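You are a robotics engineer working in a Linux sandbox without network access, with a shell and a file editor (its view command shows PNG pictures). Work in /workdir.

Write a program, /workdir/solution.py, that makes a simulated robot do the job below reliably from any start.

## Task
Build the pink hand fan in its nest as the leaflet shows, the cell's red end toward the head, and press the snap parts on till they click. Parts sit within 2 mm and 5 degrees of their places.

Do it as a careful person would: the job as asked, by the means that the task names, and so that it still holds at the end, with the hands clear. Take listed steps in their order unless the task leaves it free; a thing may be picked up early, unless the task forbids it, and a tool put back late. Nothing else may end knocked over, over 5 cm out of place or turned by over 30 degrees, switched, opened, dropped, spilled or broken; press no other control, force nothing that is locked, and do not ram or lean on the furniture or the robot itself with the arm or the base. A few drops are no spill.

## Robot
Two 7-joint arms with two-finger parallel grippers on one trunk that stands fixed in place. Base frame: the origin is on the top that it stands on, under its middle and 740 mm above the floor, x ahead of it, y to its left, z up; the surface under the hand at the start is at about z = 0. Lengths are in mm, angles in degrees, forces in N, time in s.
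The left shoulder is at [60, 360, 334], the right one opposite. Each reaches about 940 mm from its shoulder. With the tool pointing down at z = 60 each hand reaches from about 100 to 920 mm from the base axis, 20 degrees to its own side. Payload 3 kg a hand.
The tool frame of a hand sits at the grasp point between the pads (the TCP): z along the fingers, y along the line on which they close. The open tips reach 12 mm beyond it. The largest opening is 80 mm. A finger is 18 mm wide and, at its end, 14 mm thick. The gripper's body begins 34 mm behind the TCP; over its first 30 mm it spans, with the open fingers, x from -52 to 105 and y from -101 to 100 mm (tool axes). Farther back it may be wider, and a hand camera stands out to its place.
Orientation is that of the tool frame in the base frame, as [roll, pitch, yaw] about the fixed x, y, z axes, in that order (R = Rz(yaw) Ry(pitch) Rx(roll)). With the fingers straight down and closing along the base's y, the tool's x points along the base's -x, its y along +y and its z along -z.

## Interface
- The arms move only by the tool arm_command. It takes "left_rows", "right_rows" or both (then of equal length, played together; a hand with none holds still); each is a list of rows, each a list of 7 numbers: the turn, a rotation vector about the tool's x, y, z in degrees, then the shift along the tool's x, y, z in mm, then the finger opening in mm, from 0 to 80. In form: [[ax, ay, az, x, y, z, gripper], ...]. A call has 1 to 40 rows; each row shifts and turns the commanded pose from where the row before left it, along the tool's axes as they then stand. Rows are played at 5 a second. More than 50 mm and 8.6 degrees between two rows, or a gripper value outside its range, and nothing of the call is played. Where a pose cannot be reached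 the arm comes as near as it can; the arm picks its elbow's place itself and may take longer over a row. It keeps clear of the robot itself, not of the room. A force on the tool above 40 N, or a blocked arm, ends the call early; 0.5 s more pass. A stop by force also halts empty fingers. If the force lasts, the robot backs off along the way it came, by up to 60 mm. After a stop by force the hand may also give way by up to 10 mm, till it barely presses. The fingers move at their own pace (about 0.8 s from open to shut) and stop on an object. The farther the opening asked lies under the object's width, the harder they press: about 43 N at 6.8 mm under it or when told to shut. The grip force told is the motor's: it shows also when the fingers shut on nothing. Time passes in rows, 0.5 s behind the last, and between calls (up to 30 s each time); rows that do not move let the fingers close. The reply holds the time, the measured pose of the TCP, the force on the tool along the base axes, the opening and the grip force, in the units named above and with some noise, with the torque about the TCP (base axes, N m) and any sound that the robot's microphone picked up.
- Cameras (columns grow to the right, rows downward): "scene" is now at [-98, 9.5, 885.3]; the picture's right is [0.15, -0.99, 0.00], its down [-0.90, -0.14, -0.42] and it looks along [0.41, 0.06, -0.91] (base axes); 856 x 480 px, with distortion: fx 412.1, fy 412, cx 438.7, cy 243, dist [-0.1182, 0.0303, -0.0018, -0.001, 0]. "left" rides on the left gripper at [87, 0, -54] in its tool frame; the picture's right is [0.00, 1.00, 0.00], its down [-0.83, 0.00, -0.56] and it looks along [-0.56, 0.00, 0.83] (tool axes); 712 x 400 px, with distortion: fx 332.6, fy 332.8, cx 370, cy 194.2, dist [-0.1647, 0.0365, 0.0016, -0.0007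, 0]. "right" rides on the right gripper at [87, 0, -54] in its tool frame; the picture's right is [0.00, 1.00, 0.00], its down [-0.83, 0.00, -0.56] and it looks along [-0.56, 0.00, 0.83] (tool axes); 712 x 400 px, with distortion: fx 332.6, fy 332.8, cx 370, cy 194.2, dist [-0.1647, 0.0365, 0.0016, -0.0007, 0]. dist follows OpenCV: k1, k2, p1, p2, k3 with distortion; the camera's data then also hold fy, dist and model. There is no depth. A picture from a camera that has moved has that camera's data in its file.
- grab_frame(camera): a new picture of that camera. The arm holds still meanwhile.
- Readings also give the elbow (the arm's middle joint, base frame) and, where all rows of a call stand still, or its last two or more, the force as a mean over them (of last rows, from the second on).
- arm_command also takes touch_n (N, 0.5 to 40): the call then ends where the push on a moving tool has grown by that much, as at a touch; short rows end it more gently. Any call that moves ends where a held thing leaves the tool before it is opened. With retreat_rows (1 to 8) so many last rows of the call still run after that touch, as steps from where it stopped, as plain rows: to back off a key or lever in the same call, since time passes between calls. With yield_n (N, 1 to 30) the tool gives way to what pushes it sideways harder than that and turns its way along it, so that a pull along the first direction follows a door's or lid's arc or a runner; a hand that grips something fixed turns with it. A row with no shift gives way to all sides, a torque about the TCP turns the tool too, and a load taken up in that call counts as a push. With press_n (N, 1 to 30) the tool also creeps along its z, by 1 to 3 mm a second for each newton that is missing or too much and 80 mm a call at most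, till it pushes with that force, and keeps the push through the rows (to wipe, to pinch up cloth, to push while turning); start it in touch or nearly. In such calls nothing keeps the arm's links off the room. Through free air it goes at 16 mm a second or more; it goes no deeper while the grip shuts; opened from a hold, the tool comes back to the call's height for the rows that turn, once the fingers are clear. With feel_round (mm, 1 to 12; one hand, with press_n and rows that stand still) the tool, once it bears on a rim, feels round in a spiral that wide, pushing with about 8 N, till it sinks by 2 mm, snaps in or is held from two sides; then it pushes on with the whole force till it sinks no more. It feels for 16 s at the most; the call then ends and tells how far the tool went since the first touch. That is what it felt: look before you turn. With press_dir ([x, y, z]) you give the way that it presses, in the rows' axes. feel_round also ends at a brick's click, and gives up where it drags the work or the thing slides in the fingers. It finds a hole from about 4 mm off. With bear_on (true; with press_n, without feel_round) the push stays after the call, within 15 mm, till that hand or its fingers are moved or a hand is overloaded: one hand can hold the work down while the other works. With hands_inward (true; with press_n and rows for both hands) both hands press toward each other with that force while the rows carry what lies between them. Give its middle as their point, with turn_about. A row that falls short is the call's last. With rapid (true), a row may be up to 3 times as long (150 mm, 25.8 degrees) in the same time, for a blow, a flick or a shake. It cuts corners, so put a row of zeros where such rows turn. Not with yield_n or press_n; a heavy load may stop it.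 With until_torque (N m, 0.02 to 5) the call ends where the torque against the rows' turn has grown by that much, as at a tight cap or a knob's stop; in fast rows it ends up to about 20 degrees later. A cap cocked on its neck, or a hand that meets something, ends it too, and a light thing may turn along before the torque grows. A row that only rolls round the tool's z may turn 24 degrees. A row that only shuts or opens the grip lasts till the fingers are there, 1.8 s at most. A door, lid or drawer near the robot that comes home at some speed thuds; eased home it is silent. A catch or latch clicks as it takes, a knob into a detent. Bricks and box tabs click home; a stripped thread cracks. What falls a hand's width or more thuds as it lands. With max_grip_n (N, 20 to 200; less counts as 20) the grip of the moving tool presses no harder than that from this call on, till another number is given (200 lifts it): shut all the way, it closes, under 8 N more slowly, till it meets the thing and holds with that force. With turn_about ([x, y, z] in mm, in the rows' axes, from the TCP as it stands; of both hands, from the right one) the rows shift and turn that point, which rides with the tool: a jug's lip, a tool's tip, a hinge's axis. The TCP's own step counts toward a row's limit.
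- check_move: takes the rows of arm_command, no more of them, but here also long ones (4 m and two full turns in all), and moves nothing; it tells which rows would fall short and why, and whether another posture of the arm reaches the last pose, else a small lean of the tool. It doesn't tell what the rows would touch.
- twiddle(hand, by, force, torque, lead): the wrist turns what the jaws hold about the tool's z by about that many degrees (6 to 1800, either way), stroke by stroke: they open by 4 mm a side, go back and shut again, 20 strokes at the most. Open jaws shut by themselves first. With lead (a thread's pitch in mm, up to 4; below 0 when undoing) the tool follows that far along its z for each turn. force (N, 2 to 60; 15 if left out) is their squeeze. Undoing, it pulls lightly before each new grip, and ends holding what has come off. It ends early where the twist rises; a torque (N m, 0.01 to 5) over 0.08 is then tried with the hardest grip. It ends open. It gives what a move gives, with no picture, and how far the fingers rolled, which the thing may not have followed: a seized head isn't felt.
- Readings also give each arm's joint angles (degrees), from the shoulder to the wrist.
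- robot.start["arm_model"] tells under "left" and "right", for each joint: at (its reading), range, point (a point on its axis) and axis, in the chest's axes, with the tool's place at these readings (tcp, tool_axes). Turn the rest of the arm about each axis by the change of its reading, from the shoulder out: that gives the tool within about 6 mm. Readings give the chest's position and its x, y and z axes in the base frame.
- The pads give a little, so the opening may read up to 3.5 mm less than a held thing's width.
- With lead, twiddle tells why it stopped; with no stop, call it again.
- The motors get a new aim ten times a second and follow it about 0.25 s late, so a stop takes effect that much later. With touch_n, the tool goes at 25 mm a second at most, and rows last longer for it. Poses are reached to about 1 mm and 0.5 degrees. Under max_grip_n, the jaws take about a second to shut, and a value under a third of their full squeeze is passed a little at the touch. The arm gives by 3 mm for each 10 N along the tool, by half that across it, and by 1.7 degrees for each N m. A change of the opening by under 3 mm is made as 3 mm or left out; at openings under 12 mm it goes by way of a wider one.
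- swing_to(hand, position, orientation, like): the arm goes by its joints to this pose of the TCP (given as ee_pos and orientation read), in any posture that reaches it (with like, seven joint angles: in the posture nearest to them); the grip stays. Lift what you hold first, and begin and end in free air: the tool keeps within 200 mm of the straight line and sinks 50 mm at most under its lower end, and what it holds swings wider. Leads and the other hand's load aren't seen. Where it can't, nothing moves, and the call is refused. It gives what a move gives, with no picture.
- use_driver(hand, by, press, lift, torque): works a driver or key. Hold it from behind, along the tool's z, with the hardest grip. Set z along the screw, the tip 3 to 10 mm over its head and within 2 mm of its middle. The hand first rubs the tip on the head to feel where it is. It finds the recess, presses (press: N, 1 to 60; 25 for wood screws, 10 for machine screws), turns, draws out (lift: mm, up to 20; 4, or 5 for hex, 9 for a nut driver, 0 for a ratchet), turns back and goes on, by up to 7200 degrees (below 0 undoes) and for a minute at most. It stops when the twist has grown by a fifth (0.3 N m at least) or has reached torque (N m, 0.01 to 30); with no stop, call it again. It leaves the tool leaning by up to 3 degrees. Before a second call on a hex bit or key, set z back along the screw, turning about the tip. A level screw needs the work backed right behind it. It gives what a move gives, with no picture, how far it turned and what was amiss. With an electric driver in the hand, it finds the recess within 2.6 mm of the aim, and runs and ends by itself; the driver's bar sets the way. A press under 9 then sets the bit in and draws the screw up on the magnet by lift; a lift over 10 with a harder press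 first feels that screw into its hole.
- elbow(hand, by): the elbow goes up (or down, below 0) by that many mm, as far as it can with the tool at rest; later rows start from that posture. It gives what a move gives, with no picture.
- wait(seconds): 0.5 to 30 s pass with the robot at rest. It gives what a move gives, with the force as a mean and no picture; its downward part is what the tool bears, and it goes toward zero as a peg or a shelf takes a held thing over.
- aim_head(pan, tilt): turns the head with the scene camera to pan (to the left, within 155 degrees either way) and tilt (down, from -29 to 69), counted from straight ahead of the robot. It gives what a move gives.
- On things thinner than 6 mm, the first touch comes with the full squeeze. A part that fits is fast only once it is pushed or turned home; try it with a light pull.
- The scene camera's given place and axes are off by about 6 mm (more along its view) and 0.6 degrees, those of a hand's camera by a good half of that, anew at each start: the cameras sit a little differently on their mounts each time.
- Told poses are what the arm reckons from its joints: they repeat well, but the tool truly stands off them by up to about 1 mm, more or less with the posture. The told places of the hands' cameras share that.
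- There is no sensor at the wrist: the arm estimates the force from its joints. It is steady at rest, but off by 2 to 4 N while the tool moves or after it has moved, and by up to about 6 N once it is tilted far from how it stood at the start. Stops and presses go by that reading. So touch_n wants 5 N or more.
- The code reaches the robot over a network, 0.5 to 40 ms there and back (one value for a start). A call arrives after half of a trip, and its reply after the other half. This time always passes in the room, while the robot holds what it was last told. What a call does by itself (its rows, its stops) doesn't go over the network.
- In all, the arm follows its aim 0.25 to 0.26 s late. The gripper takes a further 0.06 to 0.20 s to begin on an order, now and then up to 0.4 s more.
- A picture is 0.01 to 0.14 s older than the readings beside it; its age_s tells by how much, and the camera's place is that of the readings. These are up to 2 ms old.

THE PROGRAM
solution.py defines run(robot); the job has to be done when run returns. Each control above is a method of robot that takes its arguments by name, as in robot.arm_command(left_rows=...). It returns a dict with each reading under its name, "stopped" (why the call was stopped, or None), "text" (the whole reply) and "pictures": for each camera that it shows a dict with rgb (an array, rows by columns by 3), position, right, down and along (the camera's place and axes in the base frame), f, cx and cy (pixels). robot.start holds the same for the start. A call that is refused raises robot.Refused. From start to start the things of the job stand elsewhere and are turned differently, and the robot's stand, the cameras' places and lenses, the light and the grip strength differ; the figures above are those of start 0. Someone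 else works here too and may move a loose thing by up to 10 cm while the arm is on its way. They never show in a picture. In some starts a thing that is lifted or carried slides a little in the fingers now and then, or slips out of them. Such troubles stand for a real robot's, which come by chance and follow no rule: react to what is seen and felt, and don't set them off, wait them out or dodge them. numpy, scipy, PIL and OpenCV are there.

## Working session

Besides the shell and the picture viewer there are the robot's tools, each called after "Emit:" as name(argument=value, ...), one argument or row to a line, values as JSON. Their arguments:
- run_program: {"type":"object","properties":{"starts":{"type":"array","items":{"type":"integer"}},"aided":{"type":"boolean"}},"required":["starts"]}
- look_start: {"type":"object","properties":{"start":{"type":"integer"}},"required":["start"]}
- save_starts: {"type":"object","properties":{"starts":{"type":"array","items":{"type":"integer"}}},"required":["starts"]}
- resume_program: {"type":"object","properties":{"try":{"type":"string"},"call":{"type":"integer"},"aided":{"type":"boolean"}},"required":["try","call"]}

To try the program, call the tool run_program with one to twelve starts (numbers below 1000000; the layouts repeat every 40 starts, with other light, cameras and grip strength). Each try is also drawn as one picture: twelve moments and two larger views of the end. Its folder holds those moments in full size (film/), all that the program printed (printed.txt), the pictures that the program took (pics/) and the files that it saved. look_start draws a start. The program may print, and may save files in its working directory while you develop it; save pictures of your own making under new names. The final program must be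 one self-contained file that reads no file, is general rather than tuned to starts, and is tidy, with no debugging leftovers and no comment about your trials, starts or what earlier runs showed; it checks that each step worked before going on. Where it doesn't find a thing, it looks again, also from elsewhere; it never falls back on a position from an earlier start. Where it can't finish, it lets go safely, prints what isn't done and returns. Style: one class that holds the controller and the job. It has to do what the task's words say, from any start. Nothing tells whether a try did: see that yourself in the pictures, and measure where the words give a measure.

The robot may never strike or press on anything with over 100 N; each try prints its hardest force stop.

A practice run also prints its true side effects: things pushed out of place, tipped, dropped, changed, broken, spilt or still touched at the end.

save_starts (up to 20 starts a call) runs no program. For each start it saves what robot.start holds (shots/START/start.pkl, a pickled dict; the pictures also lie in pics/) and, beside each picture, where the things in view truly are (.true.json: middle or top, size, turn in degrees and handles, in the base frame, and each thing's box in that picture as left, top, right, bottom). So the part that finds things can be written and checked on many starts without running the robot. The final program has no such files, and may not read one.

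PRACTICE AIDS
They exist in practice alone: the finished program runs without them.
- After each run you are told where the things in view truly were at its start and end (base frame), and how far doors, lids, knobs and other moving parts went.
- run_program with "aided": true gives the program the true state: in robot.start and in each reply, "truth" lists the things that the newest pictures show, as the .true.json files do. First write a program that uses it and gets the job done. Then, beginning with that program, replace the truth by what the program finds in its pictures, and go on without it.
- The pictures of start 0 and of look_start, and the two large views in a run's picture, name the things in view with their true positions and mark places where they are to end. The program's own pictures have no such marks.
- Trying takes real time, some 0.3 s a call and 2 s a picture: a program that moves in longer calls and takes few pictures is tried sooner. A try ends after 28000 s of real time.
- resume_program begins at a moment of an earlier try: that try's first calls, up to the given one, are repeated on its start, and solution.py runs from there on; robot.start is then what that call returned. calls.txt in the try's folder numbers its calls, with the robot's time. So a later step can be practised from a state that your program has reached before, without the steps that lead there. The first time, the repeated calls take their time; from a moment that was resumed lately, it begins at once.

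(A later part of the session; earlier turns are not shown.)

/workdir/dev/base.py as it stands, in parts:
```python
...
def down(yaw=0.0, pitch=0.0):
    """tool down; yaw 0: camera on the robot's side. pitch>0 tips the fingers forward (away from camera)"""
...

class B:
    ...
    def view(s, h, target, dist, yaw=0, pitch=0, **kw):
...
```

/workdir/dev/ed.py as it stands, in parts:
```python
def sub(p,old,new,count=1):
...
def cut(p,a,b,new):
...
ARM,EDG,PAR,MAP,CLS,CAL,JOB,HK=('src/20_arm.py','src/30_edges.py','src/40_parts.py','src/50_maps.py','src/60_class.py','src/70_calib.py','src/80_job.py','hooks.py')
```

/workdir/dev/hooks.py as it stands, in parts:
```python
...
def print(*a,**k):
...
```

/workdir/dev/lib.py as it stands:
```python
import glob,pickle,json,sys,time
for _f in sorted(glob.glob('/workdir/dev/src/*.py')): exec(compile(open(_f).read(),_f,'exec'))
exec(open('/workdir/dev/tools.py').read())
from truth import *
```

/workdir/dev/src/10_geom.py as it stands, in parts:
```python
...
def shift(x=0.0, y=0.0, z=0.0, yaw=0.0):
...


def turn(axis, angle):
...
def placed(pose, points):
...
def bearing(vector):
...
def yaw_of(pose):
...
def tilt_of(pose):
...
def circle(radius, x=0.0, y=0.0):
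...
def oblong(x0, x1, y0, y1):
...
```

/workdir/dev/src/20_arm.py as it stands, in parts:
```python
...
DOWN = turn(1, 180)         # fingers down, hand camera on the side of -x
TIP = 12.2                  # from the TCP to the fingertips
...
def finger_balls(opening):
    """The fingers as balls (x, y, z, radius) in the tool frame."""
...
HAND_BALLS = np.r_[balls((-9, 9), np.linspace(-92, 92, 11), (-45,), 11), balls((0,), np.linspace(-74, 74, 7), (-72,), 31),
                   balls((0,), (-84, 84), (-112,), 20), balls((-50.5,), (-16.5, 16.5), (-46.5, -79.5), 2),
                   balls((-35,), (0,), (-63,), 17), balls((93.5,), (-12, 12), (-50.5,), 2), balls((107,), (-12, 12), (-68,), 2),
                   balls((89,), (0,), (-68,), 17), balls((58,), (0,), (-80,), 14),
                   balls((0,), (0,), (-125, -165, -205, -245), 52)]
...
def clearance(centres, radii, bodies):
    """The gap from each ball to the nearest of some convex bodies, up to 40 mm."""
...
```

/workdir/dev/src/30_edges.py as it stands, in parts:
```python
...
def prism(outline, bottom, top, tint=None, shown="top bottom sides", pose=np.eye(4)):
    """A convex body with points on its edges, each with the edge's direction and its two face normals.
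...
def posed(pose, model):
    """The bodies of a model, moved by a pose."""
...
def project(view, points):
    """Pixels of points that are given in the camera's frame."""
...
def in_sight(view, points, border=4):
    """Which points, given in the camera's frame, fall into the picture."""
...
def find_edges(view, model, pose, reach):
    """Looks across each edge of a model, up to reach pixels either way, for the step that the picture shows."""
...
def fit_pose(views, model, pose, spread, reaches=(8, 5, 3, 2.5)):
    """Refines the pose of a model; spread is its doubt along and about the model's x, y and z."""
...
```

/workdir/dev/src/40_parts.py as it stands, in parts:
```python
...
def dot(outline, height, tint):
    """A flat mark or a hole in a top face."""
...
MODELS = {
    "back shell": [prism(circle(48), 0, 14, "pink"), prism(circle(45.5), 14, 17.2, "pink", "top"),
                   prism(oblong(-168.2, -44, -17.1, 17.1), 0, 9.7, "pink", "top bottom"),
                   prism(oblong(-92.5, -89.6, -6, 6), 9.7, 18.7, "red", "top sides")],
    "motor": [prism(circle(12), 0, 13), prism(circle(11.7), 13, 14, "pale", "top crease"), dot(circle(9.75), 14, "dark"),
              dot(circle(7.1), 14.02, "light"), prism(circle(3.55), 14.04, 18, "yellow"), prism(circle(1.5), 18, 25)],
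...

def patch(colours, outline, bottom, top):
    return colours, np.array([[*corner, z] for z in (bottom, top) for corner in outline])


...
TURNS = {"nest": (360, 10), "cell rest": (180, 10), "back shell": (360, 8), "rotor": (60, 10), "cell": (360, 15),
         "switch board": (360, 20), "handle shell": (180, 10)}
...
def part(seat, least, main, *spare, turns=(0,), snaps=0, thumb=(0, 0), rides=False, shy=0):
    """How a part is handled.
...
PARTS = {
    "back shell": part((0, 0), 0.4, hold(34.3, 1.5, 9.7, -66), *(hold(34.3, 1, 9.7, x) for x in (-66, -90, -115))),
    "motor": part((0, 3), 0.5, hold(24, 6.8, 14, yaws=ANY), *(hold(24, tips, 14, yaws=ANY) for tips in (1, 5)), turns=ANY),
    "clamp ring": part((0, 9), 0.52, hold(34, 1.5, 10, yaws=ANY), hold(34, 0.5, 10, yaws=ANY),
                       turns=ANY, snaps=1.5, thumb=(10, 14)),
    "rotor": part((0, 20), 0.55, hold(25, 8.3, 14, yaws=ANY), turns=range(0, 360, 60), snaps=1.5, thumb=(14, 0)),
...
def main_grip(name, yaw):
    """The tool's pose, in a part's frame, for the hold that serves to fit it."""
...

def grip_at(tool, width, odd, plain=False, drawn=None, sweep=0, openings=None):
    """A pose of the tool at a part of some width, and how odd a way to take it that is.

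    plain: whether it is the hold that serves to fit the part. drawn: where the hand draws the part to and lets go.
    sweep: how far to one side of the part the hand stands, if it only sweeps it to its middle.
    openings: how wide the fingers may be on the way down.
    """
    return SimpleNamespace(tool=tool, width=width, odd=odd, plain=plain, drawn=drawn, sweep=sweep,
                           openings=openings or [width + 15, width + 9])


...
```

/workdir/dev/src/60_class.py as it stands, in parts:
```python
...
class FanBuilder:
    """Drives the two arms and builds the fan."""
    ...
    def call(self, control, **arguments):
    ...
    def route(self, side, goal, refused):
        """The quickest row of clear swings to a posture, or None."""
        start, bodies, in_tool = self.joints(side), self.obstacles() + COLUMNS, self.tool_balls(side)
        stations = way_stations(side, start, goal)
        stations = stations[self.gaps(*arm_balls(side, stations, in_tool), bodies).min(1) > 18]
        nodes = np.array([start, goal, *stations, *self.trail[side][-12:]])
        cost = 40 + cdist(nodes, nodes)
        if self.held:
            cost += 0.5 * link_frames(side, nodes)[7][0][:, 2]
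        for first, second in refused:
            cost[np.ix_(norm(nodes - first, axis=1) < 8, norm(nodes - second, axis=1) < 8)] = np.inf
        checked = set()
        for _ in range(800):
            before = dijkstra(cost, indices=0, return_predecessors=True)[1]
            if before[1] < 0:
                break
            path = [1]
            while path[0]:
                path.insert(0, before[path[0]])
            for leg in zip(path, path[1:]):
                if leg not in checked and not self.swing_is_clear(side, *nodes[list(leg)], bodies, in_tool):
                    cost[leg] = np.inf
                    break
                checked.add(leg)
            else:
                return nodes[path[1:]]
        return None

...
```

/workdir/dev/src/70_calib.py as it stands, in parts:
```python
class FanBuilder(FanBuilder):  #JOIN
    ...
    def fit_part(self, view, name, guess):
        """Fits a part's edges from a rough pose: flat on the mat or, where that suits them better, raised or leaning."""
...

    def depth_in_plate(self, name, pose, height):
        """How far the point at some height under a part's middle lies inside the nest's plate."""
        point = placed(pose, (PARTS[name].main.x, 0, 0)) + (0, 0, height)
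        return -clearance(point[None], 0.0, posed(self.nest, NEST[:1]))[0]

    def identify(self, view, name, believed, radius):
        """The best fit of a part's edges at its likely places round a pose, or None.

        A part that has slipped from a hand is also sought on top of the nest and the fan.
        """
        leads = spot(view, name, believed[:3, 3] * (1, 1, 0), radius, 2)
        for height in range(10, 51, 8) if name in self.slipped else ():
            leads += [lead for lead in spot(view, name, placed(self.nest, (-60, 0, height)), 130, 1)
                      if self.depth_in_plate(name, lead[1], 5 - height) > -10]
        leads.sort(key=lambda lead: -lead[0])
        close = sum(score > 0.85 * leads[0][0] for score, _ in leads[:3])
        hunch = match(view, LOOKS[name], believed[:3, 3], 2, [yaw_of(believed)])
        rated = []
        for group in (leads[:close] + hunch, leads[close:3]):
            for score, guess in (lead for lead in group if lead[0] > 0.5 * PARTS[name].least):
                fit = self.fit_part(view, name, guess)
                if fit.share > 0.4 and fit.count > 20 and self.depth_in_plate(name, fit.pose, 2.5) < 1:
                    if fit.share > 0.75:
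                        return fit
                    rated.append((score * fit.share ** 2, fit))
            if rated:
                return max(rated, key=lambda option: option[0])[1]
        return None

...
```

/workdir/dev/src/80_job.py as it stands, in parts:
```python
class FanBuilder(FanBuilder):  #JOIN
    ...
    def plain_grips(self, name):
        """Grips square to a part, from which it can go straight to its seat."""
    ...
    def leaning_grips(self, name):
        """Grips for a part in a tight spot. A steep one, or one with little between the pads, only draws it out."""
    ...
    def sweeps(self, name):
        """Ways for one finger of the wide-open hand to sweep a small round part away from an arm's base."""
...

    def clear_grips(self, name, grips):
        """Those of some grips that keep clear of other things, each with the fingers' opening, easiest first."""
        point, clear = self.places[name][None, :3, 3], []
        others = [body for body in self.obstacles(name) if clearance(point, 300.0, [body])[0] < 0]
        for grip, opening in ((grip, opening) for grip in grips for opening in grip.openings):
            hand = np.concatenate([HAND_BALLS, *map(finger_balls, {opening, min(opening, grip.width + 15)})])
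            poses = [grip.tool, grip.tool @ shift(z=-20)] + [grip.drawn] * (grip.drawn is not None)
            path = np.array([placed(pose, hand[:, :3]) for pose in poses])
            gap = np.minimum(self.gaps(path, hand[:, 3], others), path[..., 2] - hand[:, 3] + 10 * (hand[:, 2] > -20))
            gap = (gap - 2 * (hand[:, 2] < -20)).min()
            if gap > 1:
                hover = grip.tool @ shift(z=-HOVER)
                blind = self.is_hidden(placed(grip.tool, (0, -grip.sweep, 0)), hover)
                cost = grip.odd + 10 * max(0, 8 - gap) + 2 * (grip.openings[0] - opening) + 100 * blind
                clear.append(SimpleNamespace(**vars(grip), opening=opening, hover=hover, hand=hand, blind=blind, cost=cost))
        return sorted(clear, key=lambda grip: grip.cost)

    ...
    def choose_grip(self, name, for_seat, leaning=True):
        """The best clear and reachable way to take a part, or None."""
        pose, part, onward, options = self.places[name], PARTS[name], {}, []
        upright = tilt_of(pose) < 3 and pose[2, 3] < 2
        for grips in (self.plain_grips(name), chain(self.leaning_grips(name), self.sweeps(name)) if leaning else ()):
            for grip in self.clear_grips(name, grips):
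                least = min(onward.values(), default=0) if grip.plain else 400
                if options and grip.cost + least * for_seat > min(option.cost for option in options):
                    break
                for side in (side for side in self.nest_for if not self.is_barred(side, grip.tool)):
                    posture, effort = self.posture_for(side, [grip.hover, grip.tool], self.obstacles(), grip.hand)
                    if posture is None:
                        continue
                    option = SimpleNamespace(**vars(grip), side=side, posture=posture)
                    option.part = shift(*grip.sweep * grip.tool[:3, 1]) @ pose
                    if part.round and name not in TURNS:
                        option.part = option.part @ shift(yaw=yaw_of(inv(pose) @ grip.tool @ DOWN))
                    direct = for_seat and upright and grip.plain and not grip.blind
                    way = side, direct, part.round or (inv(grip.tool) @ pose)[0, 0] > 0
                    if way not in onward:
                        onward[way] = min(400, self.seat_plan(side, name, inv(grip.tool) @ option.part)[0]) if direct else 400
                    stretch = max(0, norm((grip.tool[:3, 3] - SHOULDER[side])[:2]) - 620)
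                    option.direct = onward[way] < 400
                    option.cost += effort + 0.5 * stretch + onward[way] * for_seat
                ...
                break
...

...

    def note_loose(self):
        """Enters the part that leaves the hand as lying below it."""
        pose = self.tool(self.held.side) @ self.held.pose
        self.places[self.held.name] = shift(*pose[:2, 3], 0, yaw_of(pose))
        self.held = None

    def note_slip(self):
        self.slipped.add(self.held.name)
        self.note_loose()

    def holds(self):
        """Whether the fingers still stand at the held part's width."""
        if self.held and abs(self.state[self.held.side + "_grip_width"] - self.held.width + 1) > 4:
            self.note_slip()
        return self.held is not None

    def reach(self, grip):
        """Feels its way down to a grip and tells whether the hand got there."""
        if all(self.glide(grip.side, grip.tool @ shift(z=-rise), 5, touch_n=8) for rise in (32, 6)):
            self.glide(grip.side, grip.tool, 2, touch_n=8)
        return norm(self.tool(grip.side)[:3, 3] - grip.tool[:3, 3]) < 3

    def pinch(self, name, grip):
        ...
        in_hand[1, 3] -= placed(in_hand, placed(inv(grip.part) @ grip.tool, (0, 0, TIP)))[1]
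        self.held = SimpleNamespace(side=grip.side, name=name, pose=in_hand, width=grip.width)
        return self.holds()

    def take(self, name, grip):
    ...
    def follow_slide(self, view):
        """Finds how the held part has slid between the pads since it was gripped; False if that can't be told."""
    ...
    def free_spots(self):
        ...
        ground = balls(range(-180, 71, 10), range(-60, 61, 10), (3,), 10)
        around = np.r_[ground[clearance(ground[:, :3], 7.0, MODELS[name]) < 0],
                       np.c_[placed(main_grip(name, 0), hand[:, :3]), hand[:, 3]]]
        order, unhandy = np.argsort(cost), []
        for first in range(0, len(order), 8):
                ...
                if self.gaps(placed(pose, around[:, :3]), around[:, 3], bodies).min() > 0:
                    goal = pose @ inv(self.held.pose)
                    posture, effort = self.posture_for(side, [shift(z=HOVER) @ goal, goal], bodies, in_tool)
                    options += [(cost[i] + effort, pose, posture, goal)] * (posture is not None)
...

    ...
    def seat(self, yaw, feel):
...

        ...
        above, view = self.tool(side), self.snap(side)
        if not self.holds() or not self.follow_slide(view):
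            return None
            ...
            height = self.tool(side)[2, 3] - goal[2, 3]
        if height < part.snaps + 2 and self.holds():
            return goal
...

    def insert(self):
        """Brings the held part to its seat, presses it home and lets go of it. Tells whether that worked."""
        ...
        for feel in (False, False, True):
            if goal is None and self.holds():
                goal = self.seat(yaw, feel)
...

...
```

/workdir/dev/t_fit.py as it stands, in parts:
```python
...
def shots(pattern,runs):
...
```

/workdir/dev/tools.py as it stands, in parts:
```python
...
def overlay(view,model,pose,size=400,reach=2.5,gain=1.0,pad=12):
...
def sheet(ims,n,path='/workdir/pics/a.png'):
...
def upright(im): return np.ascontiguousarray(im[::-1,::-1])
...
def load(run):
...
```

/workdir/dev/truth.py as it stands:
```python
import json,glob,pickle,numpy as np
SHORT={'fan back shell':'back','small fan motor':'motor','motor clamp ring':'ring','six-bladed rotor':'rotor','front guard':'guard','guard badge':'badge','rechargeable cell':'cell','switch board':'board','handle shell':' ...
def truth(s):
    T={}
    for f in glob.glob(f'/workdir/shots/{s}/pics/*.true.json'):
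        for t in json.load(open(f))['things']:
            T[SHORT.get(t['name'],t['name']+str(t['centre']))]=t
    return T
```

View /workdir/pics/a.png

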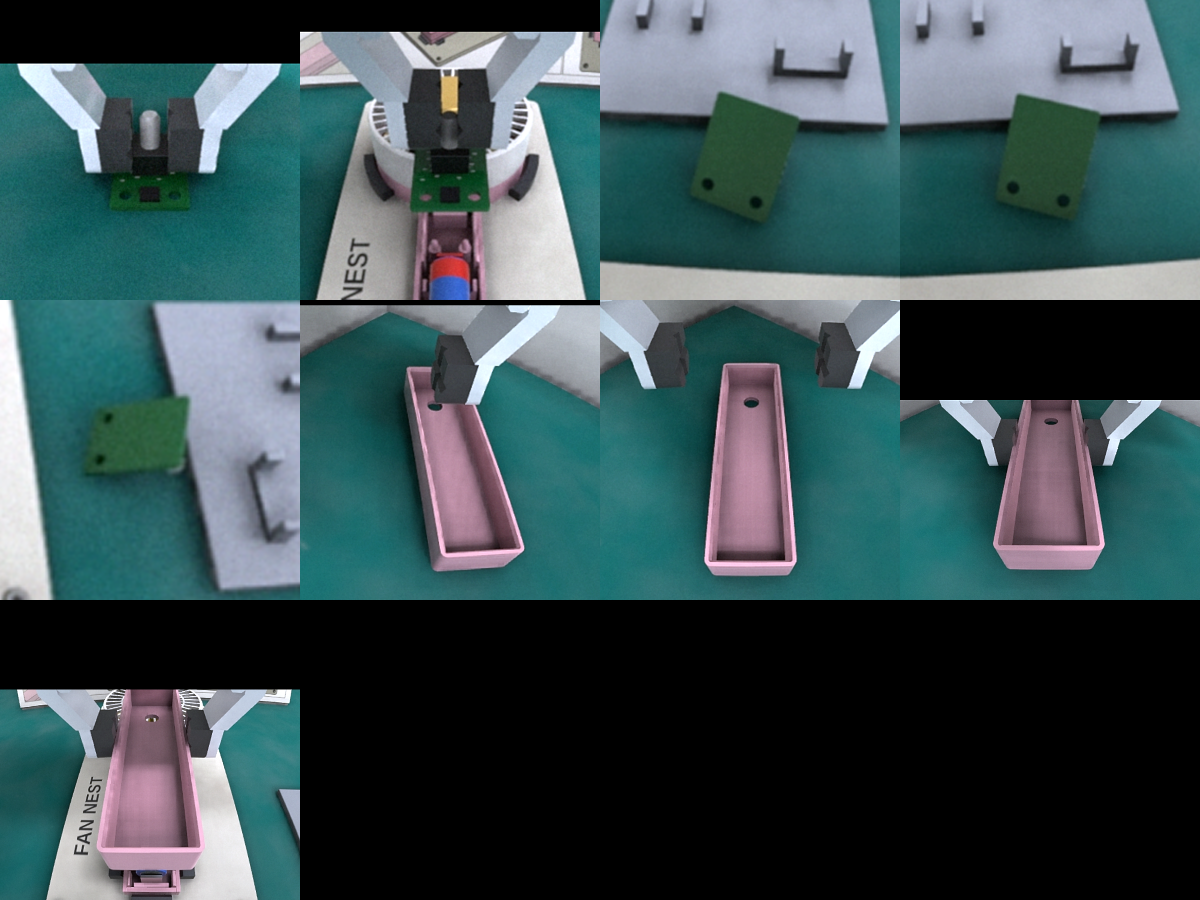

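```bash
cd /workdir/dev; cat > /tmp/t.py <<'EOF'
import sys; sys.path.insert(0,'/workdir/dev')
from lib import *
W=[]
for f in sorted(glob.glob('/workdir/runs/03[23]*/shots.pkl'))+sorted(glob.glob('/workdir/runs/02[67]*/shots.pkl')):
    S=pickle.load(open(f,'rb'))
    W+=[s['w'] for s in S if 'w' in s and s['w']<4]
print(sorted(W))
EOF
python /tmp/t.py; cat src/10_geom.py src/50_maps.py; cat t_ex.py
```

```text
[0.0, 0.0, 0.0]

# ---------------------------------------------------------------- geometry

def spin(axis, angle):
    """Rotation matrices about the x (0), y (1) or z (2) axis for an array of angles."""
    angle = np.radians(angle)
    i, j = (axis + 1) % 3, (axis + 2) % 3
    matrix = np.zeros(np.shape(angle) + (3, 3))
    matrix[..., axis, axis] = 1
    matrix[..., i, i] = matrix[..., j, j] = np.cos(angle)
    matrix[..., j, i] = np.sin(angle)
    matrix[..., i, j] = -np.sin(angle)
    return matrix


def pose_of(position, rotation):
    pose = np.eye(4)
    pose[:3, :3], pose[:3, 3] = rotation, position
    return pose


def shift(x=0.0, y=0.0, z=0.0, yaw=0.0):
    return pose_of((x, y, z), spin(2, yaw))


def turn(axis, angle):
    return pose_of((0, 0, 0), spin(axis, angle))


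def nudge(six):
    """The pose for a shift and a rotation vector."""
    return pose_of(six[:3], cv2.Rodrigues(np.radians(six[3:6]))[0])


def turn_vector(pose):
    return Rotation.from_matrix(pose[:3, :3]).as_rotvec(degrees=True)


def placed(pose, points):
    return np.asarray(points, float) @ pose[:3, :3].T + pose[:3, 3]


def bearing(vector):
    return np.degrees(np.arctan2(vector[1], vector[0]))


def yaw_of(pose):
    return bearing(pose[:, 0])


def tilt_of(pose):
    return np.degrees(np.arccos(np.clip(pose[2, 2], -1, 1)))


def wrapped(angle, period=360):
    return (angle + period / 2) % period - period / 2


def unit(vectors):
    return vectors / norm(vectors, axis=-1, keepdims=True)


def circle(radius, x=0.0, y=0.0):
    angles = np.linspace(0, 2 * np.pi, max(16, int(12 + 1.5 * radius)), endpoint=False)
    return np.c_[x + radius * np.cos(angles), y + radius * np.sin(angles)]


def oblong(x0, x1, y0, y1):
    return np.array([[x0, y0], [x1, y0], [x1, y1], [x0, y1]], float)


def level(outline, height):
    return np.c_[outline, np.full(len(outline), height)]


def sector(inner, outer, start, end):
    angles = np.radians(np.linspace(start, end, 9))
    arc = np.c_[np.cos(angles), np.sin(angles)]
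    return np.r_[outer * arc, inner * arc[::-1]]


# ---------------------------------------------------------------- maps of the table

CELL = 2.0                              # side of a map cell
MAP_CORNER = np.array([-160.0, -800.0])
MAP_SHAPE = (500, 940)                  # cells along x and along y
CLUTTER = 70.0                          # how tall anything is taken to be that is neither bare mat nor a known thing
# Colours under light in which the nest's plate is 200, 200, 200.
PALETTE = {"mat": [(30, 92, 94), (18, 55, 56)], "green": [(36, 85, 48)], "pink": [(205, 155, 183), (140, 96, 118)],
           "yellow": [(220, 190, 60)], "gold": [(225, 188, 110)], "brass": [(135, 120, 90)], "white": [(205, 208, 218)],
           "grey": [(118, 124, 136)], "black": [(52, 60, 65), (24, 27, 29)], "blue": [(55, 95, 190)], "red": [(200, 55, 55)]}


def map_cells(points):
    cells = np.clip(((points[..., :2] - MAP_CORNER) / CELL).round().astype(int), 0, np.array(MAP_SHAPE) - 1)
    return cells[..., 0], cells[..., 1]


def map_points(height):
    cells = np.indices(MAP_SHAPE).transpose(1, 2, 0)
    return np.dstack([MAP_CORNER + CELL * cells, np.full(MAP_SHAPE, height)])


def footprints():
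    """The map cells at the arms' bases."""
    return np.min([norm((map_points(0) - SHOULDER[side])[..., :2], axis=-1) for side in SIDES], 0) < 115


def fill(canvas, corners, value):
    """Paints the convex hull of some corners, given as columns and rows."""
    hull = cv2.convexHull((np.asarray(corners) * 16).round().astype(np.int32))
    cv2.fillConvexPoly(canvas, hull, value, cv2.LINE_8, 4)


def top_view(view, points):
    """The colours that a view shows at some points, and which of them it sees."""
    free = np.ones(view.rgb.shape[:2], np.uint8)
    for body in view.covers:
        fill(free, project(view, body.corners), 0)
    points = placed(inv(view.pose), points)
    seen = in_sight(view, points, 1)
    pixels = project(view, np.where(seen[..., None], points, (0, 0, 1))).astype(np.float32)
    return cv2.remap(view.rgb, pixels, None, cv2.INTER_LINEAR), seen & (cv2.remap(free, pixels, None, 0) > 0)


def is_mat(colours):
    red, green, blue = np.moveaxis(colours, -1, 0)
    return (red < 0.68 * green) & (blue > 0.66 * green) & (blue < 1.2 * green)


def colour_shares(colours):
    """For each colour of the palette, how well each pixel goes with it."""
    def features(rgb):
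        red, green, blue = np.moveaxis(np.log(np.asarray(rgb, np.float32) + 10), -1, 0)
        return np.stack([red - green, blue - green, 0.35 * green], -1)

    pixels = features(colours)
    likes = [sum(np.exp(-((pixels - shade) ** 2).sum(-1) / 0.03) for shade in features(shades)) + 1e-12
             for shades in PALETTE.values()]
    return dict(zip(PALETTE, likes / np.sum(likes, 0)))


def stencils(look, pose, camera, half):
    """Masks, by colour, of a thing as a camera sees it against the table, and a mask of its surroundings."""
    labels, names = np.zeros((4 * half + 2, 4 * half + 2), np.uint8), [None]
    for colours, corners in look:
        points = placed(pose, corners)
        points = camera + (points - camera) * ((camera[2] - pose[2, 3]) / (camera[2] - points[:, 2:]))
        names += [colours] * (colours not in names)
        fill(labels, (points - pose[:3, 3])[:, 1::-1] * 2 / CELL + 2 * half + 0.5, names.index(colours))
    away = cv2.distanceTransform((labels == 0).astype(np.uint8), cv2.DIST_L2, 3) * CELL / 2
    masks = [(name, labels == i) for i, name in enumerate(names) if name] + [(None, (away > 3) & (away < 10))]
    return [(name, cv2.resize(mask.astype(np.float32), None, fx=0.5, fy=0.5, interpolation=cv2.INTER_AREA))
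            for name, mask in masks if mask.any()]


def match(view, look, near, radius, yaws, count=1):
    """The best scores and poses for a thing's colours within a square round a point."""
    reach = max(norm(corners[:, :2], axis=1).max() + 1.5 * corners[:, 2].max() for _, corners in look)
    half, span = int((1.15 * reach + 12) / CELL), int(radius / CELL)
    offsets = CELL * (np.indices((2 * (span + half) + 1,) * 2).transpose(1, 2, 0) - span - half)
    colours, seen = top_view(view, near + np.dstack([offsets, 0 * offsets[..., 0]]))
    shares = colour_shares(colours)
    maps = {name: sum(shares[colour] for colour in name.split()) for name, _ in look if name}
    main = next(iter(maps))
    other = (0.4 if {"grey", "black"} & set(main.split()) else 0.85) * (1 - maps[main])
    maps[None] = np.maximum(shares["mat"] + 0.7 * shares["green"], other)
    maps = {name: np.where(seen, values, 0.25).astype(np.float32) for name, values in maps.items()}
    scores = []
    for yaw in yaws:
        masks = stencils(look, shift(*near, yaw), view.pose[:3, 3], half)
        agree = [cv2.matchTemplate(maps[name], mask / mask.sum(), cv2.TM_CCORR) for name, mask in masks]
        weights = [mask.sum() ** 0.3 for _, mask in masks[:-1]]
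        scores.append(np.exp(np.average(np.log(np.maximum(agree[:-1], 0.02)), 0, weights)) * agree[-1])
    best, found = np.max(scores, 0), []
    for _ in range(count):
        row, column = np.unravel_index(best.argmax(), best.shape)
        yaw = yaws[np.argmax([score[row, column] for score in scores])]
        found.append((best[row, column], shift(*near + CELL * np.array([row - span, column - span, 0]), yaw)))
        cv2.circle(best, (int(column), int(row)), int(max(20, 0.6 * reach) / CELL), 0, -1)
    return found


def spot(view, name, near, radius, count=3):
    """Likely places of a thing in a view, best first, each as a score and a pose."""
    period, step = TURNS.get(name, (1, 1))
    found = []
    for _, pose in match(view, LOOKS[name], np.asarray(near, float), radius, np.arange(0, period, step), count):
        yaws = yaw_of(pose) + (step * np.arange(-2, 3) / 3 if period > 1 else np.zeros(1))
        found += match(view, LOOKS[name], pose[:3, 3], 16, yaws)
    return sorted(found, key=lambda item: -item[0])


def silhouette(camera, bodies, margin):
    """The map cells that some bodies hide from a camera's place, with a margin round them."""
    hidden = np.zeros(MAP_SHAPE, np.uint8)
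    for body in bodies:
        shadow = camera + (body.corners - camera) * (camera[2] / np.maximum(camera[2] - body.corners[:, 2:], 20))
        fill(hidden, (np.r_[shadow, body.corners][:, :2] - MAP_CORNER)[:, ::-1] / CELL, 1)
    return cv2.dilate(hidden, cv2.getStructuringElement(cv2.MORPH_ELLIPSE, (2 * int(margin / CELL) + 1,) * 2)) > 0


"""examine on recorded hover shots: old vs new"""
from t_fit import *
import multiprocessing as mp
def one(run):
    out=[]
    for _,i,name,v in shots(sys.argv[1],[run]):
        if name not in v.places: continue
        b=FanBuilder.__new__(FanBuilder); b.nest=v.nest; b.fan=v.fan; b.built=v.built; b.places={name:v.places[name]}; b.misled=[]; b.carve=lambda v:0; b.room=[]; b.slipped={name} if 'slip' in sys.argv else set()
        fits=[]; f0=b.fit_part
        def fp(*a): f=f0(*a); fits.append(f); return f
        b.fit_part=fp; t0=time.time(); ok=b.examine(v,name); t=v.truth[name]; F=[(round(float(f.share),2),int(f.count)) for f in fits]
        if name in b.places:
            p=b.places[name]; mid=np.concatenate([x.corners for x in MODELS[name]]); c=placed(p,(mid.max(0)+mid.min(0))/2)
            e=c-t['centre']; bad=norm(e[:2])>3.5 or abs(e[2])>2.5
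            out.append((bad or not ok,f"{run} {i} {name} z {t['centre'][2]} tilt {t['tilt']} {round(tilt_of(p))} err {e.round(1)} sure {ok} {F}",time.time()-t0))
        else: out.append((True,f"{run} {i} {name} NOT FOUND {t['centre']} believed {v.places[name][:3,3].round()} {F}",time.time()-t0))
    return out
runs=sorted(r.split('/')[-2] for k in sys.argv[2:] for r in glob.glob(f'/workdir/runs/{k}*/shots.pkl'))
R=sum(mp.Pool(2).map(one,runs),[])
for bad,l,_ in R:
    if bad: print(l)
print(len(R),'shots',np.mean([r[2] for r in R]))
```

```bash
cd /workdir/dev; cat > /tmp/e.py <<'EOF'
from ed import *
# ---- models
sub(PAR,'''def patch(colours, outline, bottom, top):''','''def grounded(pose, model):
    """A pose, raised or lowered until the model rests on the mat."""
    return shift(z=-min(placed(pose, body.corners)[:, 2].min() for body in model)) @ pose


def topples(model, *turns):
    """A part's model as it looks from any side, and the poses in which it can rest, from their axes and angles."""
    return model, [grounded(turn(*way), model) for way in ((1, 0), *turns)]


# The parts that can land on their side or upside down when they slip from a hand.
TOPPLES = {
    "motor": topples([prism(circle(12), 0, 14, "pale"), *MODELS["motor"][2:5], prism(circle(1.5), 18, 25, "pale", "sides")],
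                     (1, 90), (1, 134)),
    "clamp ring": topples([prism(circle(16.7), 0, 10, "black"), dot(circle(7.75), 10, "dark"),
                           dot(circle(12.2), -0.02, "dark")], (1, 90), (1, 180)),
    "badge": topples([prism(circle(17.2), 0, 10.2, "yellow"), dot(circle(14), -0.02, "dark")], (1, 90), (1, 180)),
    "switch board": topples(MODELS["switch board"] + [dot(circle(2, -15, y)[::2], -0.02, "dark") for y in (7.5, -7.5)],
                            (1, 118), (1, -135), (0, 118), (0, -118)),
    "handle shell": topples(MODELS["handle shell"] + [dot(oblong(-57.3, 57.3, -15.1, 15.1), -0.02, "dark")],
                            (1, 90), (1, -90), (1, 180)),
    "push button": topples(MODELS["push button"] + [dot(circle(3.7), 0.38, "dark")], (1, 90), (1, 180)),
}


def is_toppled(pose):
    return tilt_of(pose) > 65


def patch(colours, outline, bottom, top):''')
sub(PAR,'''def grip_at(tool, width, odd, plain=False, drawn=None, sweep=0, openings=None):''','''def grip_at(tool, width, odd, plain=False, drawn=None, sweep=0, openings=None, rest=np.eye(4)):''')
sub(PAR,'''    openings: how wide the fingers may be on the way down.
''','''    openings: how wide the fingers may be on the way down. rest: the part's pose over a spot where it is set down.
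''')
sub(PAR,'drawn=drawn, sweep=sweep,\n','drawn=drawn, sweep=sweep, rest=rest,\n')
# ---- detection
sub(CAL,'''    def depth_in_plate(self''','''    def fit_toppled(self, view, name, guess):
        """The fit of a part that lies on its side or upside down near a rough pose, or None if it looks upright."""
        model, rests = TOPPLES[name]
        camera, middle, fits = view.pose[:3, 3], model[0].corners.mean(0), []
        ray, floor = placed(guess, middle) - camera, guess[2, 3] - grounded(guess, model)[2, 3]
        for rest in rests:
            rest = shift(*-placed(rest, middle)[:2]) @ rest
            point = camera + ray * (floor + placed(rest, middle)[2] - camera[2]) / ray[2]
            same = PARTS[name].round and abs(rest[2, 2]) > 0.99
            for yaw in yaw_of(guess) + np.arange(0, 360, 360 if same else 30):
                fits.append(fit_pose([view], posed(rest, model), shift(*point[:2], floor, yaw),
                                     [5, 5, 0.02 + 3 * (floor > 2), 0.01, 0.01, 15], (14, 8, 5, 3, 2.5)))
                fits[-1].pose = fits[-1].pose @ rest
        best = max(fits, key=lambda fit: fit.count * fit.share ** 2)
        return best if is_toppled(best.pose) and best.share > 0.5 else None

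    def depth_in_plate(self''')
sub(CAL,'''        A part that has slipped from a hand is also sought on top of the nest and the fan.
        """
''','''        A part that has slipped from a hand is also sought on top of the nest and the fan, and toppled.
        """
        fit = self.fit_toppled(view, name, believed) if is_toppled(believed) else None
        if fit and fit.share > 0.6:
            return fit
''')
sub(CAL,'''                fit = self.fit_part(view, name, guess)
''','''                fit = self.fit_part(view, name, guess)
                toppled = self.fit_toppled(view, name, guess) if name in self.slipped & set(TOPPLES) else None
                fit = toppled if toppled and (tilt_of(fit.pose) < 1 or toppled.share > fit.share - 0.25) else fit
''')
# ---- grips
sub(JOB,'''    def clear_grips(self''','''    def righting_grips(self, name):
        """Grips for a toppled part. The hand leans one way to take it and the other way to set it down.

        Where there is no room for that, it moves the part as it lies.
        """
        pose, body, tilt = self.places[name], MODELS[name][0].corners, tilt_of(self.places[name])
        along = pose[:3, 0] * max(0, np.ptp(body[:, 0]) / 2 - 20)
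        floor = pose[2, 3] - grounded(pose, MODELS[name])[2, 3]
        headings = yaw_of(pose) + np.array(PARTS[name].main.yaws) if tilt > 170 else [bearing(pose[:3, 2])]
        pitches = (-48, -42, -33, -22, -12, 0, 12, 22, 33, 42, 48)
        for heading, flip, first, last in product(headings, (0, 180), pitches, pitches):
            frame, turned = shift(yaw=heading), last - first if flip else first - last
            least = 88 if along.any() else min(80, tilt - 35)
            if turned and not least < turned < 91:
                continue
            middle = placed(pose, body.mean(0)) + along * np.sign(along @ (frame[:3, 0] + (0, 0, 1)))
            tips = floor + max(1.3, 0.5 + 8 * np.sin(np.radians(abs(first))))
            depth = min(5, (middle[2] - tips) / np.cos(np.radians(first)))
            tool = shift(*middle, heading + flip) @ DOWN @ turn(1, first) @ shift(z=depth - TIP)
            rest = grounded(DOWN @ turn(1, last) @ inv(tool) @ pose, MODELS[name])
            hand = np.r_[HAND_BALLS + (0, 0, 0, 3), finger_balls(0)]
            fall = max(0, (hand[:, 3] - placed(rest @ inv(pose) @ tool, hand[:, :3])[:, 2]).max())
            if depth > -0.5 and fall < 5:
                rest = shift(*-placed(rest, body.mean(0))[:2], fall) @ rest
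                odd = 2 * (90 - turned) + 10 * fall - 10 * depth + (250 + abs(first)) * (not turned) + 50
                yield grip_at(tool, np.ptp(placed(inv(frame) @ pose, body)[:, 1]), odd, rest=rest)

    def clear_grips(self''')
sub(JOB,'''        for grips in (self.plain_grips(name), chain(self.leaning_grips(name), self.sweeps(name)) if leaning else ()):
''','''        kinds = [self.plain_grips(name), chain(self.leaning_grips(name), self.sweeps(name)) if leaning else ()]
        for grips in [self.righting_grips(name)] if is_toppled(pose) else kinds:
''')
sub(JOB,'''if part.round and name not in TURNS:''','''if part.round and name not in TURNS and not is_toppled(pose):''')
# ---- holding
cut(JOB,'    def note_loose(self):','    def reach(self','''    def note_loose(self):
        """Enters the part that leaves the hand as lying below it."""
        name, pose = self.held.name, self.tool(self.held.side) @ self.held.pose
        self.places[name] = grounded(pose, MODELS[name]) if is_toppled(pose) else shift(*pose[:2, 3], 0, yaw_of(pose))
        self.held = None

    def note_slip(self):
        self.slipped.add(self.held.name)
        self.note_loose()

    def holds(self):
        """Whether a part is in a hand. If the fingers no longer stand at its width, it hangs lower, by a thinner place."""
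        if self.held:
            width = self.state[self.held.side + "_grip_width"]
            if width < 0.8:
                self.note_slip()
            elif self.held.firm and abs(width - self.held.width + 1) > 4:
                self.held.firm, self.held.pose = False, shift(z=8) @ self.held.pose
        return self.held is not None

''')
sub(JOB,'''pose=in_hand, width=grip.width)
        return self.holds()
''','''pose=in_hand, width=grip.width, rest=grip.rest, firm=True)
        if self.holds() and not self.held.firm:
            self.note_slip()
        return self.holds()
''')
sub(JOB,'if not self.holds() or not self.follow_slide(view):','if not (self.holds() and self.held.firm and self.follow_slide(view)):')
sub(JOB,'if height < part.snaps + 2 and self.holds():','if height < part.snaps + 2 and self.holds() and self.held.firm:')
sub(JOB,'if goal is None and self.holds():','if goal is None and self.holds() and self.held.firm:')
sub(JOB,'''        around = np.r_[ground[clearance(ground[:, :3], 7.0, MODELS[name]) < 0],
                       np.c_[placed(main_grip(name, 0), hand[:, :3]), hand[:, 3]]]
''','''        stand = self.held.rest @ inv(self.held.pose)
        hands = [main_grip(name, 0), stand] + [shift(yaw=180) @ stand] * is_toppled(self.held.rest)
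        around = np.concatenate([ground[clearance(ground[:, :3], 7.0, MODELS[name]) < 0],
                                 *(np.c_[placed(tool, hand[:, :3]), hand[:, 3]] for tool in hands)])
''')
sub(JOB,'goal = pose @ inv(self.held.pose)\n                    posture','goal = pose @ stand\n                    posture')
sub(CLS,'''                    if self.held:
                        self.note_slip()
                        return False
                    break
''','''                    self.call("wait", seconds=1)
                    if self.held and not self.holds():
                        return False
                    break
''')
sub(PAR,'    return tilt_of(pose) > 65','    return bool(tilt_of(pose) > 65)')
EOF
PYTHONPATH=. python /tmp/e.py; cat ed.py; cat > t_top.py <<'EOF'
"""fit_toppled on recorded shots: t_top.py RUNS"""
from lib import *
import multiprocessing as mp
def one(run):
    out=[]
    for i,v in enumerate(load(run)):
        name=v.tag[6:]
        if not v.tag.startswith('hover') or name not in TOPPLES or name not in v.places or v.camera=='scene' or name not in v.truth: continue
        t=v.truth[name]
        if not in_sight(v,placed(inv(v.pose),np.array([t['centre']])))[0]: continue
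        if 'only' in sys.argv and t['tilt']<60: continue
        b=FanBuilder.__new__(FanBuilder); b.nest=v.nest; b.fan=v.fan; b.built=v.built; b.places={name:v.places[name]}; b.misled=[]; b.carve=lambda v:0; b.room=[]; b.slipped={name}
        t0=time.time(); f=b.identify(v,name,v.places[name],130)
        if f:
            mid=np.concatenate([x.corners for x in MODELS[name]]); e=placed(f.pose,(mid.max(0)+mid.min(0))/2)-t['centre']
            bad=norm(e)>4 or abs(tilt_of(f.pose)-t['tilt'])>15
            out.append((bad,t['tilt']>60,f"{run} {i} {name} tilt {t['tilt']} got {tilt_of(f.pose):.0f} head {bearing(f.pose[:3,2]):.0f} err {e.round(1)} {f.share:.2f} {f.count}",time.time()-t0))
        else: out.append((True,t['tilt']>60,f"{run} {i} {name} tilt {t['tilt']} NOT FOUND",time.time()-t0))
    return out
runs=sorted(r.split('/')[-2] for k in sys.argv[1:] for r in glob.glob(f'/workdir/runs/{k}*/shots.pkl'))
R=sum(mp.Pool(2).map(one,runs),[])
for bad,top,l,_ in R:
    if bad or top: print('BAD' if bad else 'ok ',l)
print(len(R),'shots',sum(r[0] for r in R),'bad',np.mean([r[3] for r in R]))
EOF
time python t_top.py 032_start211 033_start217 033_start236 only
```

```text
def sub(p,old,new,count=1):
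    p='/workdir/dev/'+p; s=open(p).read(); assert old in s,(p,old[:60]); open(p,'w').write(s.replace(old,new,count))
def cut(p,a,b,new):
    p='/workdir/dev/'+p; s=open(p).read(); i=s.index(a); j=s.index(b,i) if b else len(s); open(p,'w').write(s[:i]+new+s[j:])
ARM,EDG,PAR,MAP,CLS,CAL,JOB,HK=('src/20_arm.py','src/30_edges.py','src/40_parts.py','src/50_maps.py','src/60_class.py','src/70_calib.py','src/80_job.py','hooks.py')
ok  032_start211 45 push button tilt 90 got 90 head -174 err [-0.4 -1.6  0.8] 0.94 47
ok  032_start211 46 push button tilt 90 got 90 head -170 err [ 0.3 -2.4  0.8] 0.90 43
BAD 032_start211 47 push button tilt 89 got 28 head -179 err [-1.3 -1.8  2.8] 0.85 41
ok  032_start211 48 push button tilt 89 got 90 head 175 err [-0.5 -1.   0.8] 1.00 50
ok  032_start211 49 push button tilt 89 got 90 head 175 err [-0.1 -0.8  0.8] 1.00 50
ok  032_start211 50 push button tilt 89 got 90 head 172 err [-0.2 -0.9  0.8] 1.00 48
ok  033_start217 49 handle shell tilt 180 got 180 head 55 err [ 0.8  0.2 -0.3] 0.80 84
BAD 033_start217 50 handle shell tilt 180 got 0 head -135 err [ 0.7  0.3 -0.3] 0.71 64
BAD 033_start217 55 handle shell tilt 180 got 0 head -135 err [ 0.4 -0.1 -0.3] 0.70 63
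BAD 033_start217 60 handle shell tilt 180 got 0 head 136 err [ 0.2 -0.5 -0.3] 0.70 63
BAD 033_start217 65 handle shell tilt 180 got 0 head 139 err [ 0.2  0.2 -0.3] 0.72 65
BAD 033_start217 70 handle shell tilt 180 got 0 head 136 err [ 0.  -0.4 -0.3] 0.66 59
BAD 033_start217 75 handle shell tilt 180 got 0 head 139 err [ 0.1  0.1 -0.3] 0.69 62
BAD 033_start217 80 handle shell tilt 180 got 0 head 143 err [ 0.8 -0.2 -0.3] 0.69 62
BAD 033_start217 85 handle shell tilt 180 got 0 head 124 err [ 0.9 -0.2 -0.3] 0.67 60
15 shots 9 bad 2.1363784948984783
real	0m29.110s
user	0m31.246s
sys	0m1.521s
```

```bash
cd /workdir/dev; cat > /tmp/t.py <<'EOF'
import sys; sys.path.insert(0,'/workdir/dev')
from lib import *
S=load('033_start217'); ims=[]
model,rests=TOPPLES['handle shell']
for i in (49,50,55):
    v=S[i]; t=v.truth['handle shell']
    for rest in (rests[3],):
      for yaw in (0,):
        r=shift(*-placed(rest,model[0].corners.mean(0))[:2])@rest
        f=fit_pose([v],posed(r,model),shift(*t['centre'][:2],0,t['yaw']+90+yaw),[5,5,.02,.01,.01,15],(14,8,5,3,2.5)); print(i,f.share,f.count)
        ims.append(overlay(v,posed(r,model),f.pose,560))
sheet(ims,3)
S=load('033_start236'); 
for i in (48,49,51,53,55):
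    v=S[i]; t=v.truth['switch board']
    if not in_sight(v,placed(inv(v.pose),np.array([t['centre']])))[0]: continue
    b=FanBuilder.__new__(FanBuilder); b.nest=v.nest; b.slipped={'switch board'}
    f=b.identify(v,'switch board',shift(287,-140),130); print(i,f and (f.pose[:3,3],tilt_of(f.pose),bearing(f.pose[:3,2]),f.share,f.count),t)
EOF
python /tmp/t.py
```

```text
49 0.8 84
50 0.5230769230769231 68
55 0.5076923076923077 66
51 (array([ 283.35, -122.63,   15.39]), np.float64(134.99992747089505), np.float64(-110.06684102510495), np.float64(0.6507936507936508), np.int64(41)) {'name': 'switch board', 'centre': [282.0, -127.0, 6.0], 'size': [24.0, 32.0, 20.0], 'yaw': -20.0, 'tilt': 134, 'foot_top_z': [-13.0, 24.0]}
53 (array([ 283.38, -122.85,   15.39]), np.float64(134.9999911504019), np.float64(-109.83806293469699), np.float64(0.7183098591549296), np.int64(51)) {'name': 'switch board', 'centre': [282.0, -127.0, 6.0], 'size': [24.0, 32.0, 20.0], 'yaw': -20.0, 'tilt': 134, 'foot_top_z': [-13.0, 24.0]}
55 (array([ 283.26, -123.12,   15.39]), np.float64(134.99988963520417), np.float64(-109.36243308115151), np.float64(0.9210526315789473), np.int64(35)) {'name': 'switch board', 'centre': [282.0, -127.0, 6.0], 'size': [24.0, 32.0, 20.0], 'yaw': -20.0, 'tilt': 134, 'foot_top_z': [-13.0, 24.0]}
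```

View /workdir/pics/a.png

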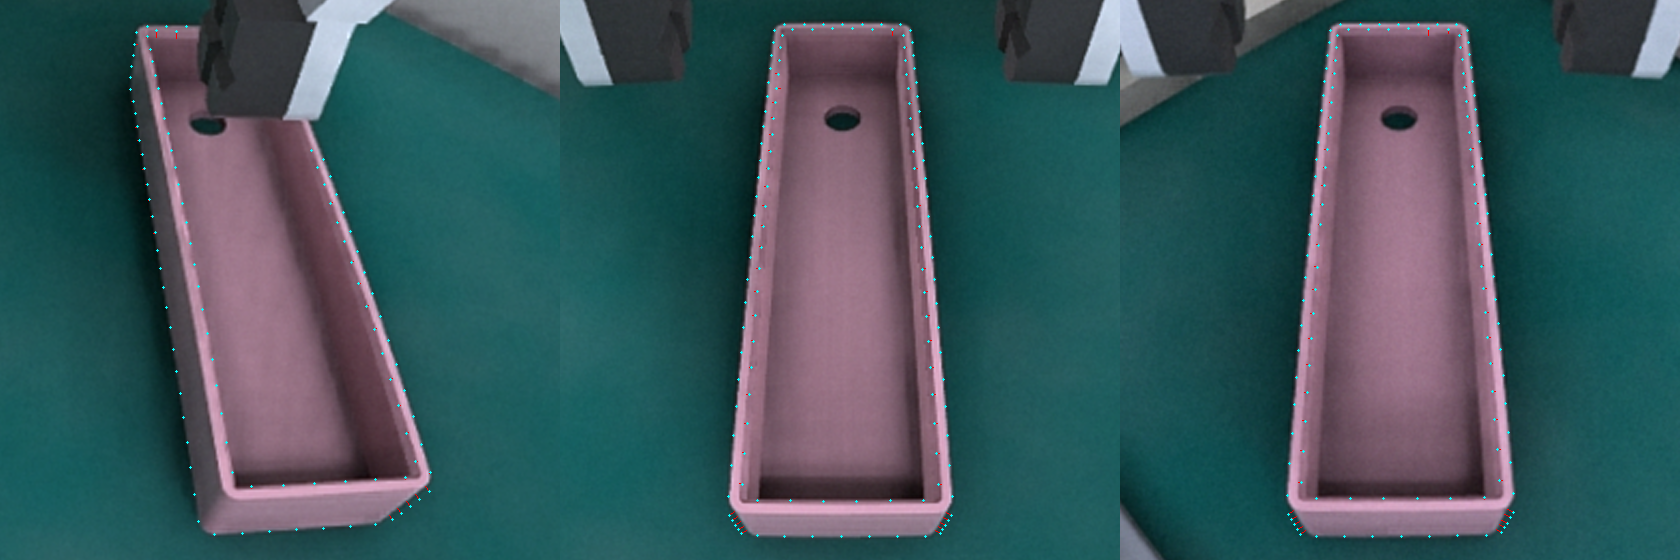

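```bash
cd /workdir/dev; cat > /tmp/t.py <<'EOF'
import sys; sys.path.insert(0,'/workdir/dev')
from lib import *
S=load('033_start217')
for half,inner,zs in ((17.1,15.1,.02),(17.1,15.1,.6),(17.1,15.4,.6),(17.1,14.9,.6),(16.9,15.1,.6),(17.3,15.1,.6)):
  model=[prism(oblong(-59.3,59.3,-half,half),0,17.4,'pink'),MODELS['handle shell'][1],dot(oblong(-42.2-inner,42.2+inner,-inner,inner),-0.02,'dark')]
  o=[]
  for i in (49,50,55,60,70,85):
    v=S[i]; t=v.truth['handle shell']; rest=grounded(turn(1,180),model)
    f=fit_pose([v],posed(rest,model),shift(*t['centre'][:2],0,t['yaw']+90),[5,5,zs,.01,.01,15],(14,8,5,3,2.5))
    pc=inv(v.pose)@f.pose; M=posed(rest,model); pt,px,n,w=find_edges(v,M,pc,2.5); m=((project(v,placed(pc,pt))-px)*n).sum(1)
    I=(np.abs(pt[:,1])<half-1)&(np.abs(pt[:,0])<55); O=(np.abs(pt[:,1])>half-.1)&(np.abs(pt[:,0])<55)
    o.append(f'{f.share:.2f}/{f.count} z{f.pose[2,3]:.1f} in{np.median(m[I]):.1f} w{np.median(w[I]):.1f} out{np.median(m[O]):.1f}')
  print(half,inner,zs,' | '.join(o))
EOF
python /tmp/t.py
```

```text
17.1 15.1 0.02 0.80/84 z0.0 in-0.4 w1.0 out-0.2 | 0.52/68 z0.0 in-1.2 w1.0 out-0.3 | 0.51/66 z0.0 in-1.3 w1.0 out-0.4 | 0.62/81 z0.0 in-1.0 w1.0 out-0.3 | 0.57/74 z0.0 in-0.9 w1.0 out-0.3 | 0.57/74 z0.0 in-0.9 w1.0 out-0.4
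17.1 15.1 0.6 0.87/90 z0.4 in-0.2 w1.0 out-0.1 | 0.60/78 z0.7 in-1.0 w1.0 out-0.0 | 0.66/86 z0.9 in-0.9 w1.0 out-0.1 | 0.65/84 z0.4 in-0.9 w1.0 out-0.1 | 0.65/85 z0.6 in-0.9 w1.0 out-0.1 | 0.62/81 z0.6 in-0.9 w1.0 out-0.1
17.1 15.4 0.6 0.81/83 z-0.1 in0.2 w1.0 out-0.4 | 0.86/112 z0.7 in-0.2 w1.0 out-0.0 | 0.88/114 z0.8 in-0.1 w1.0 out-0.1 | 0.78/102 z0.4 in-0.2 w1.0 out-0.1 | 0.82/107 z0.6 in-0.1 w1.0 out-0.1 | 0.78/102 z0.6 in-0.2 w1.0 out-0.1
17.1 14.9 0.6 0.67/70 z0.5 in-0.4 w1.0 out-0.0 | 0.55/71 z0.6 in-1.5 w1.0 out-0.0 | 0.54/70 z0.8 in-1.4 w1.0 out-0.1 | 0.58/75 z0.4 in-1.4 w1.0 out-0.1 | 0.57/74 z0.6 in-1.3 w1.0 out-0.1 | 0.57/74 z0.6 in-1.4 w1.0 out-0.1
16.9 15.1 0.6 0.80/83 z0.8 in-0.2 w1.0 out-0.6 | 0.78/102 z1.7 in-0.6 w1.0 out-0.1 | 0.81/105 z2.1 in-0.4 w1.0 out-0.1 | 0.62/80 z1.0 in-0.5 w1.0 out-0.4 | 0.57/74 z0.6 in-0.3 w1.0 out-0.5 | 0.57/74 z0.5 in-0.3 w1.0 out-0.6
17.3 15.1 0.6 0.75/79 z-0.2 in-0.4 w1.0 out0.2 | 0.55/71 z0.2 in-1.1 w1.0 out0.2 | 0.58/76 z0.4 in-1.1 w1.0 out0.2 | 0.62/80 z-0.0 in-1.0 w1.0 out0.2 | 0.58/76 z0.3 in-0.8 w1.0 out0.2 | 0.59/77 z0.2 in-1.0 w1.0 out0.2
```

```bash
cd /workdir/dev; cat > /tmp/e.py <<'EOF'
from ed import *
sub(PAR,'oblong(-57.3, 57.3, -15.1, 15.1)','oblong(-57.6, 57.6, -15.4, 15.4)')
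sub(CAL,'0.02 + 3 * (floor > 2)','3 if floor > 2 else 0.6')
EOF
PYTHONPATH=. python /tmp/e.py; time timeout 560 python t_top.py 032 033
```

```text
multiprocessing.pool.RemoteTraceback: 
"""
Traceback (most recent call last):
  File "/workdir/dev/t_top.py", line 13, in one
    t0=time.time(); f=b.identify(v,name,v.places[name],130)
                      ~~~~~~~~~~^^^^^^^^^^^^^^^^^^^^^^^^^^^
  File "/workdir/dev/src/70_calib.py", line 212, in identify
    leads += [lead for lead in spot(view, name, placed(self.nest, (-60, 0, height)), 130, 1)
                               ~~~~^^^^^^^^^^^^^^^^^^^^^^^^^^^^^^^^^^^^^^^^^^^^^^^^^^^^^^^^^
  File "/workdir/dev/src/50_maps.py", line 108, in spot
    for _, pose in match(view, LOOKS[name], np.asarray(near, float), radius, np.arange(0, period, step), count):
                   ~~~~~^^^^^^^^^^^^^^^^^^^^^^^^^^^^^^^^^^^^^^^^^^^^^^^^^^^^^^^^^^^^^^^^^^^^^^^^^^^^^^^^^^^^^^^
  File "/workdir/dev/src/50_maps.py", line 94, in match
    scores.append(np.exp(np.average(np.log(np.maximum(agree[:-1], 0.02)), 0, weights)) * agree[-1])
                         ~~~~~~~~~~^^^^^^^^^^^^^^^^^^^^^^^^^^^^^^^^^^^^^^^^^^^^^^^^^^
ZeroDivisionError: Weights sum to zero, can't be normalized
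"""

The above exception was the direct cause of the following exception:

Traceback (most recent call last):
  File "/workdir/dev/t_top.py", line 21, in <module>
    R=sum(mp.Pool(2).map(one,runs),[])
          ~~~~~~~~~~~~~~^^^^^^^^^^
ZeroDivisionError: Weights sum to zero, can't be normalized

real	2m43.721s
user	4m51.722s
sys	0m2.735s
```

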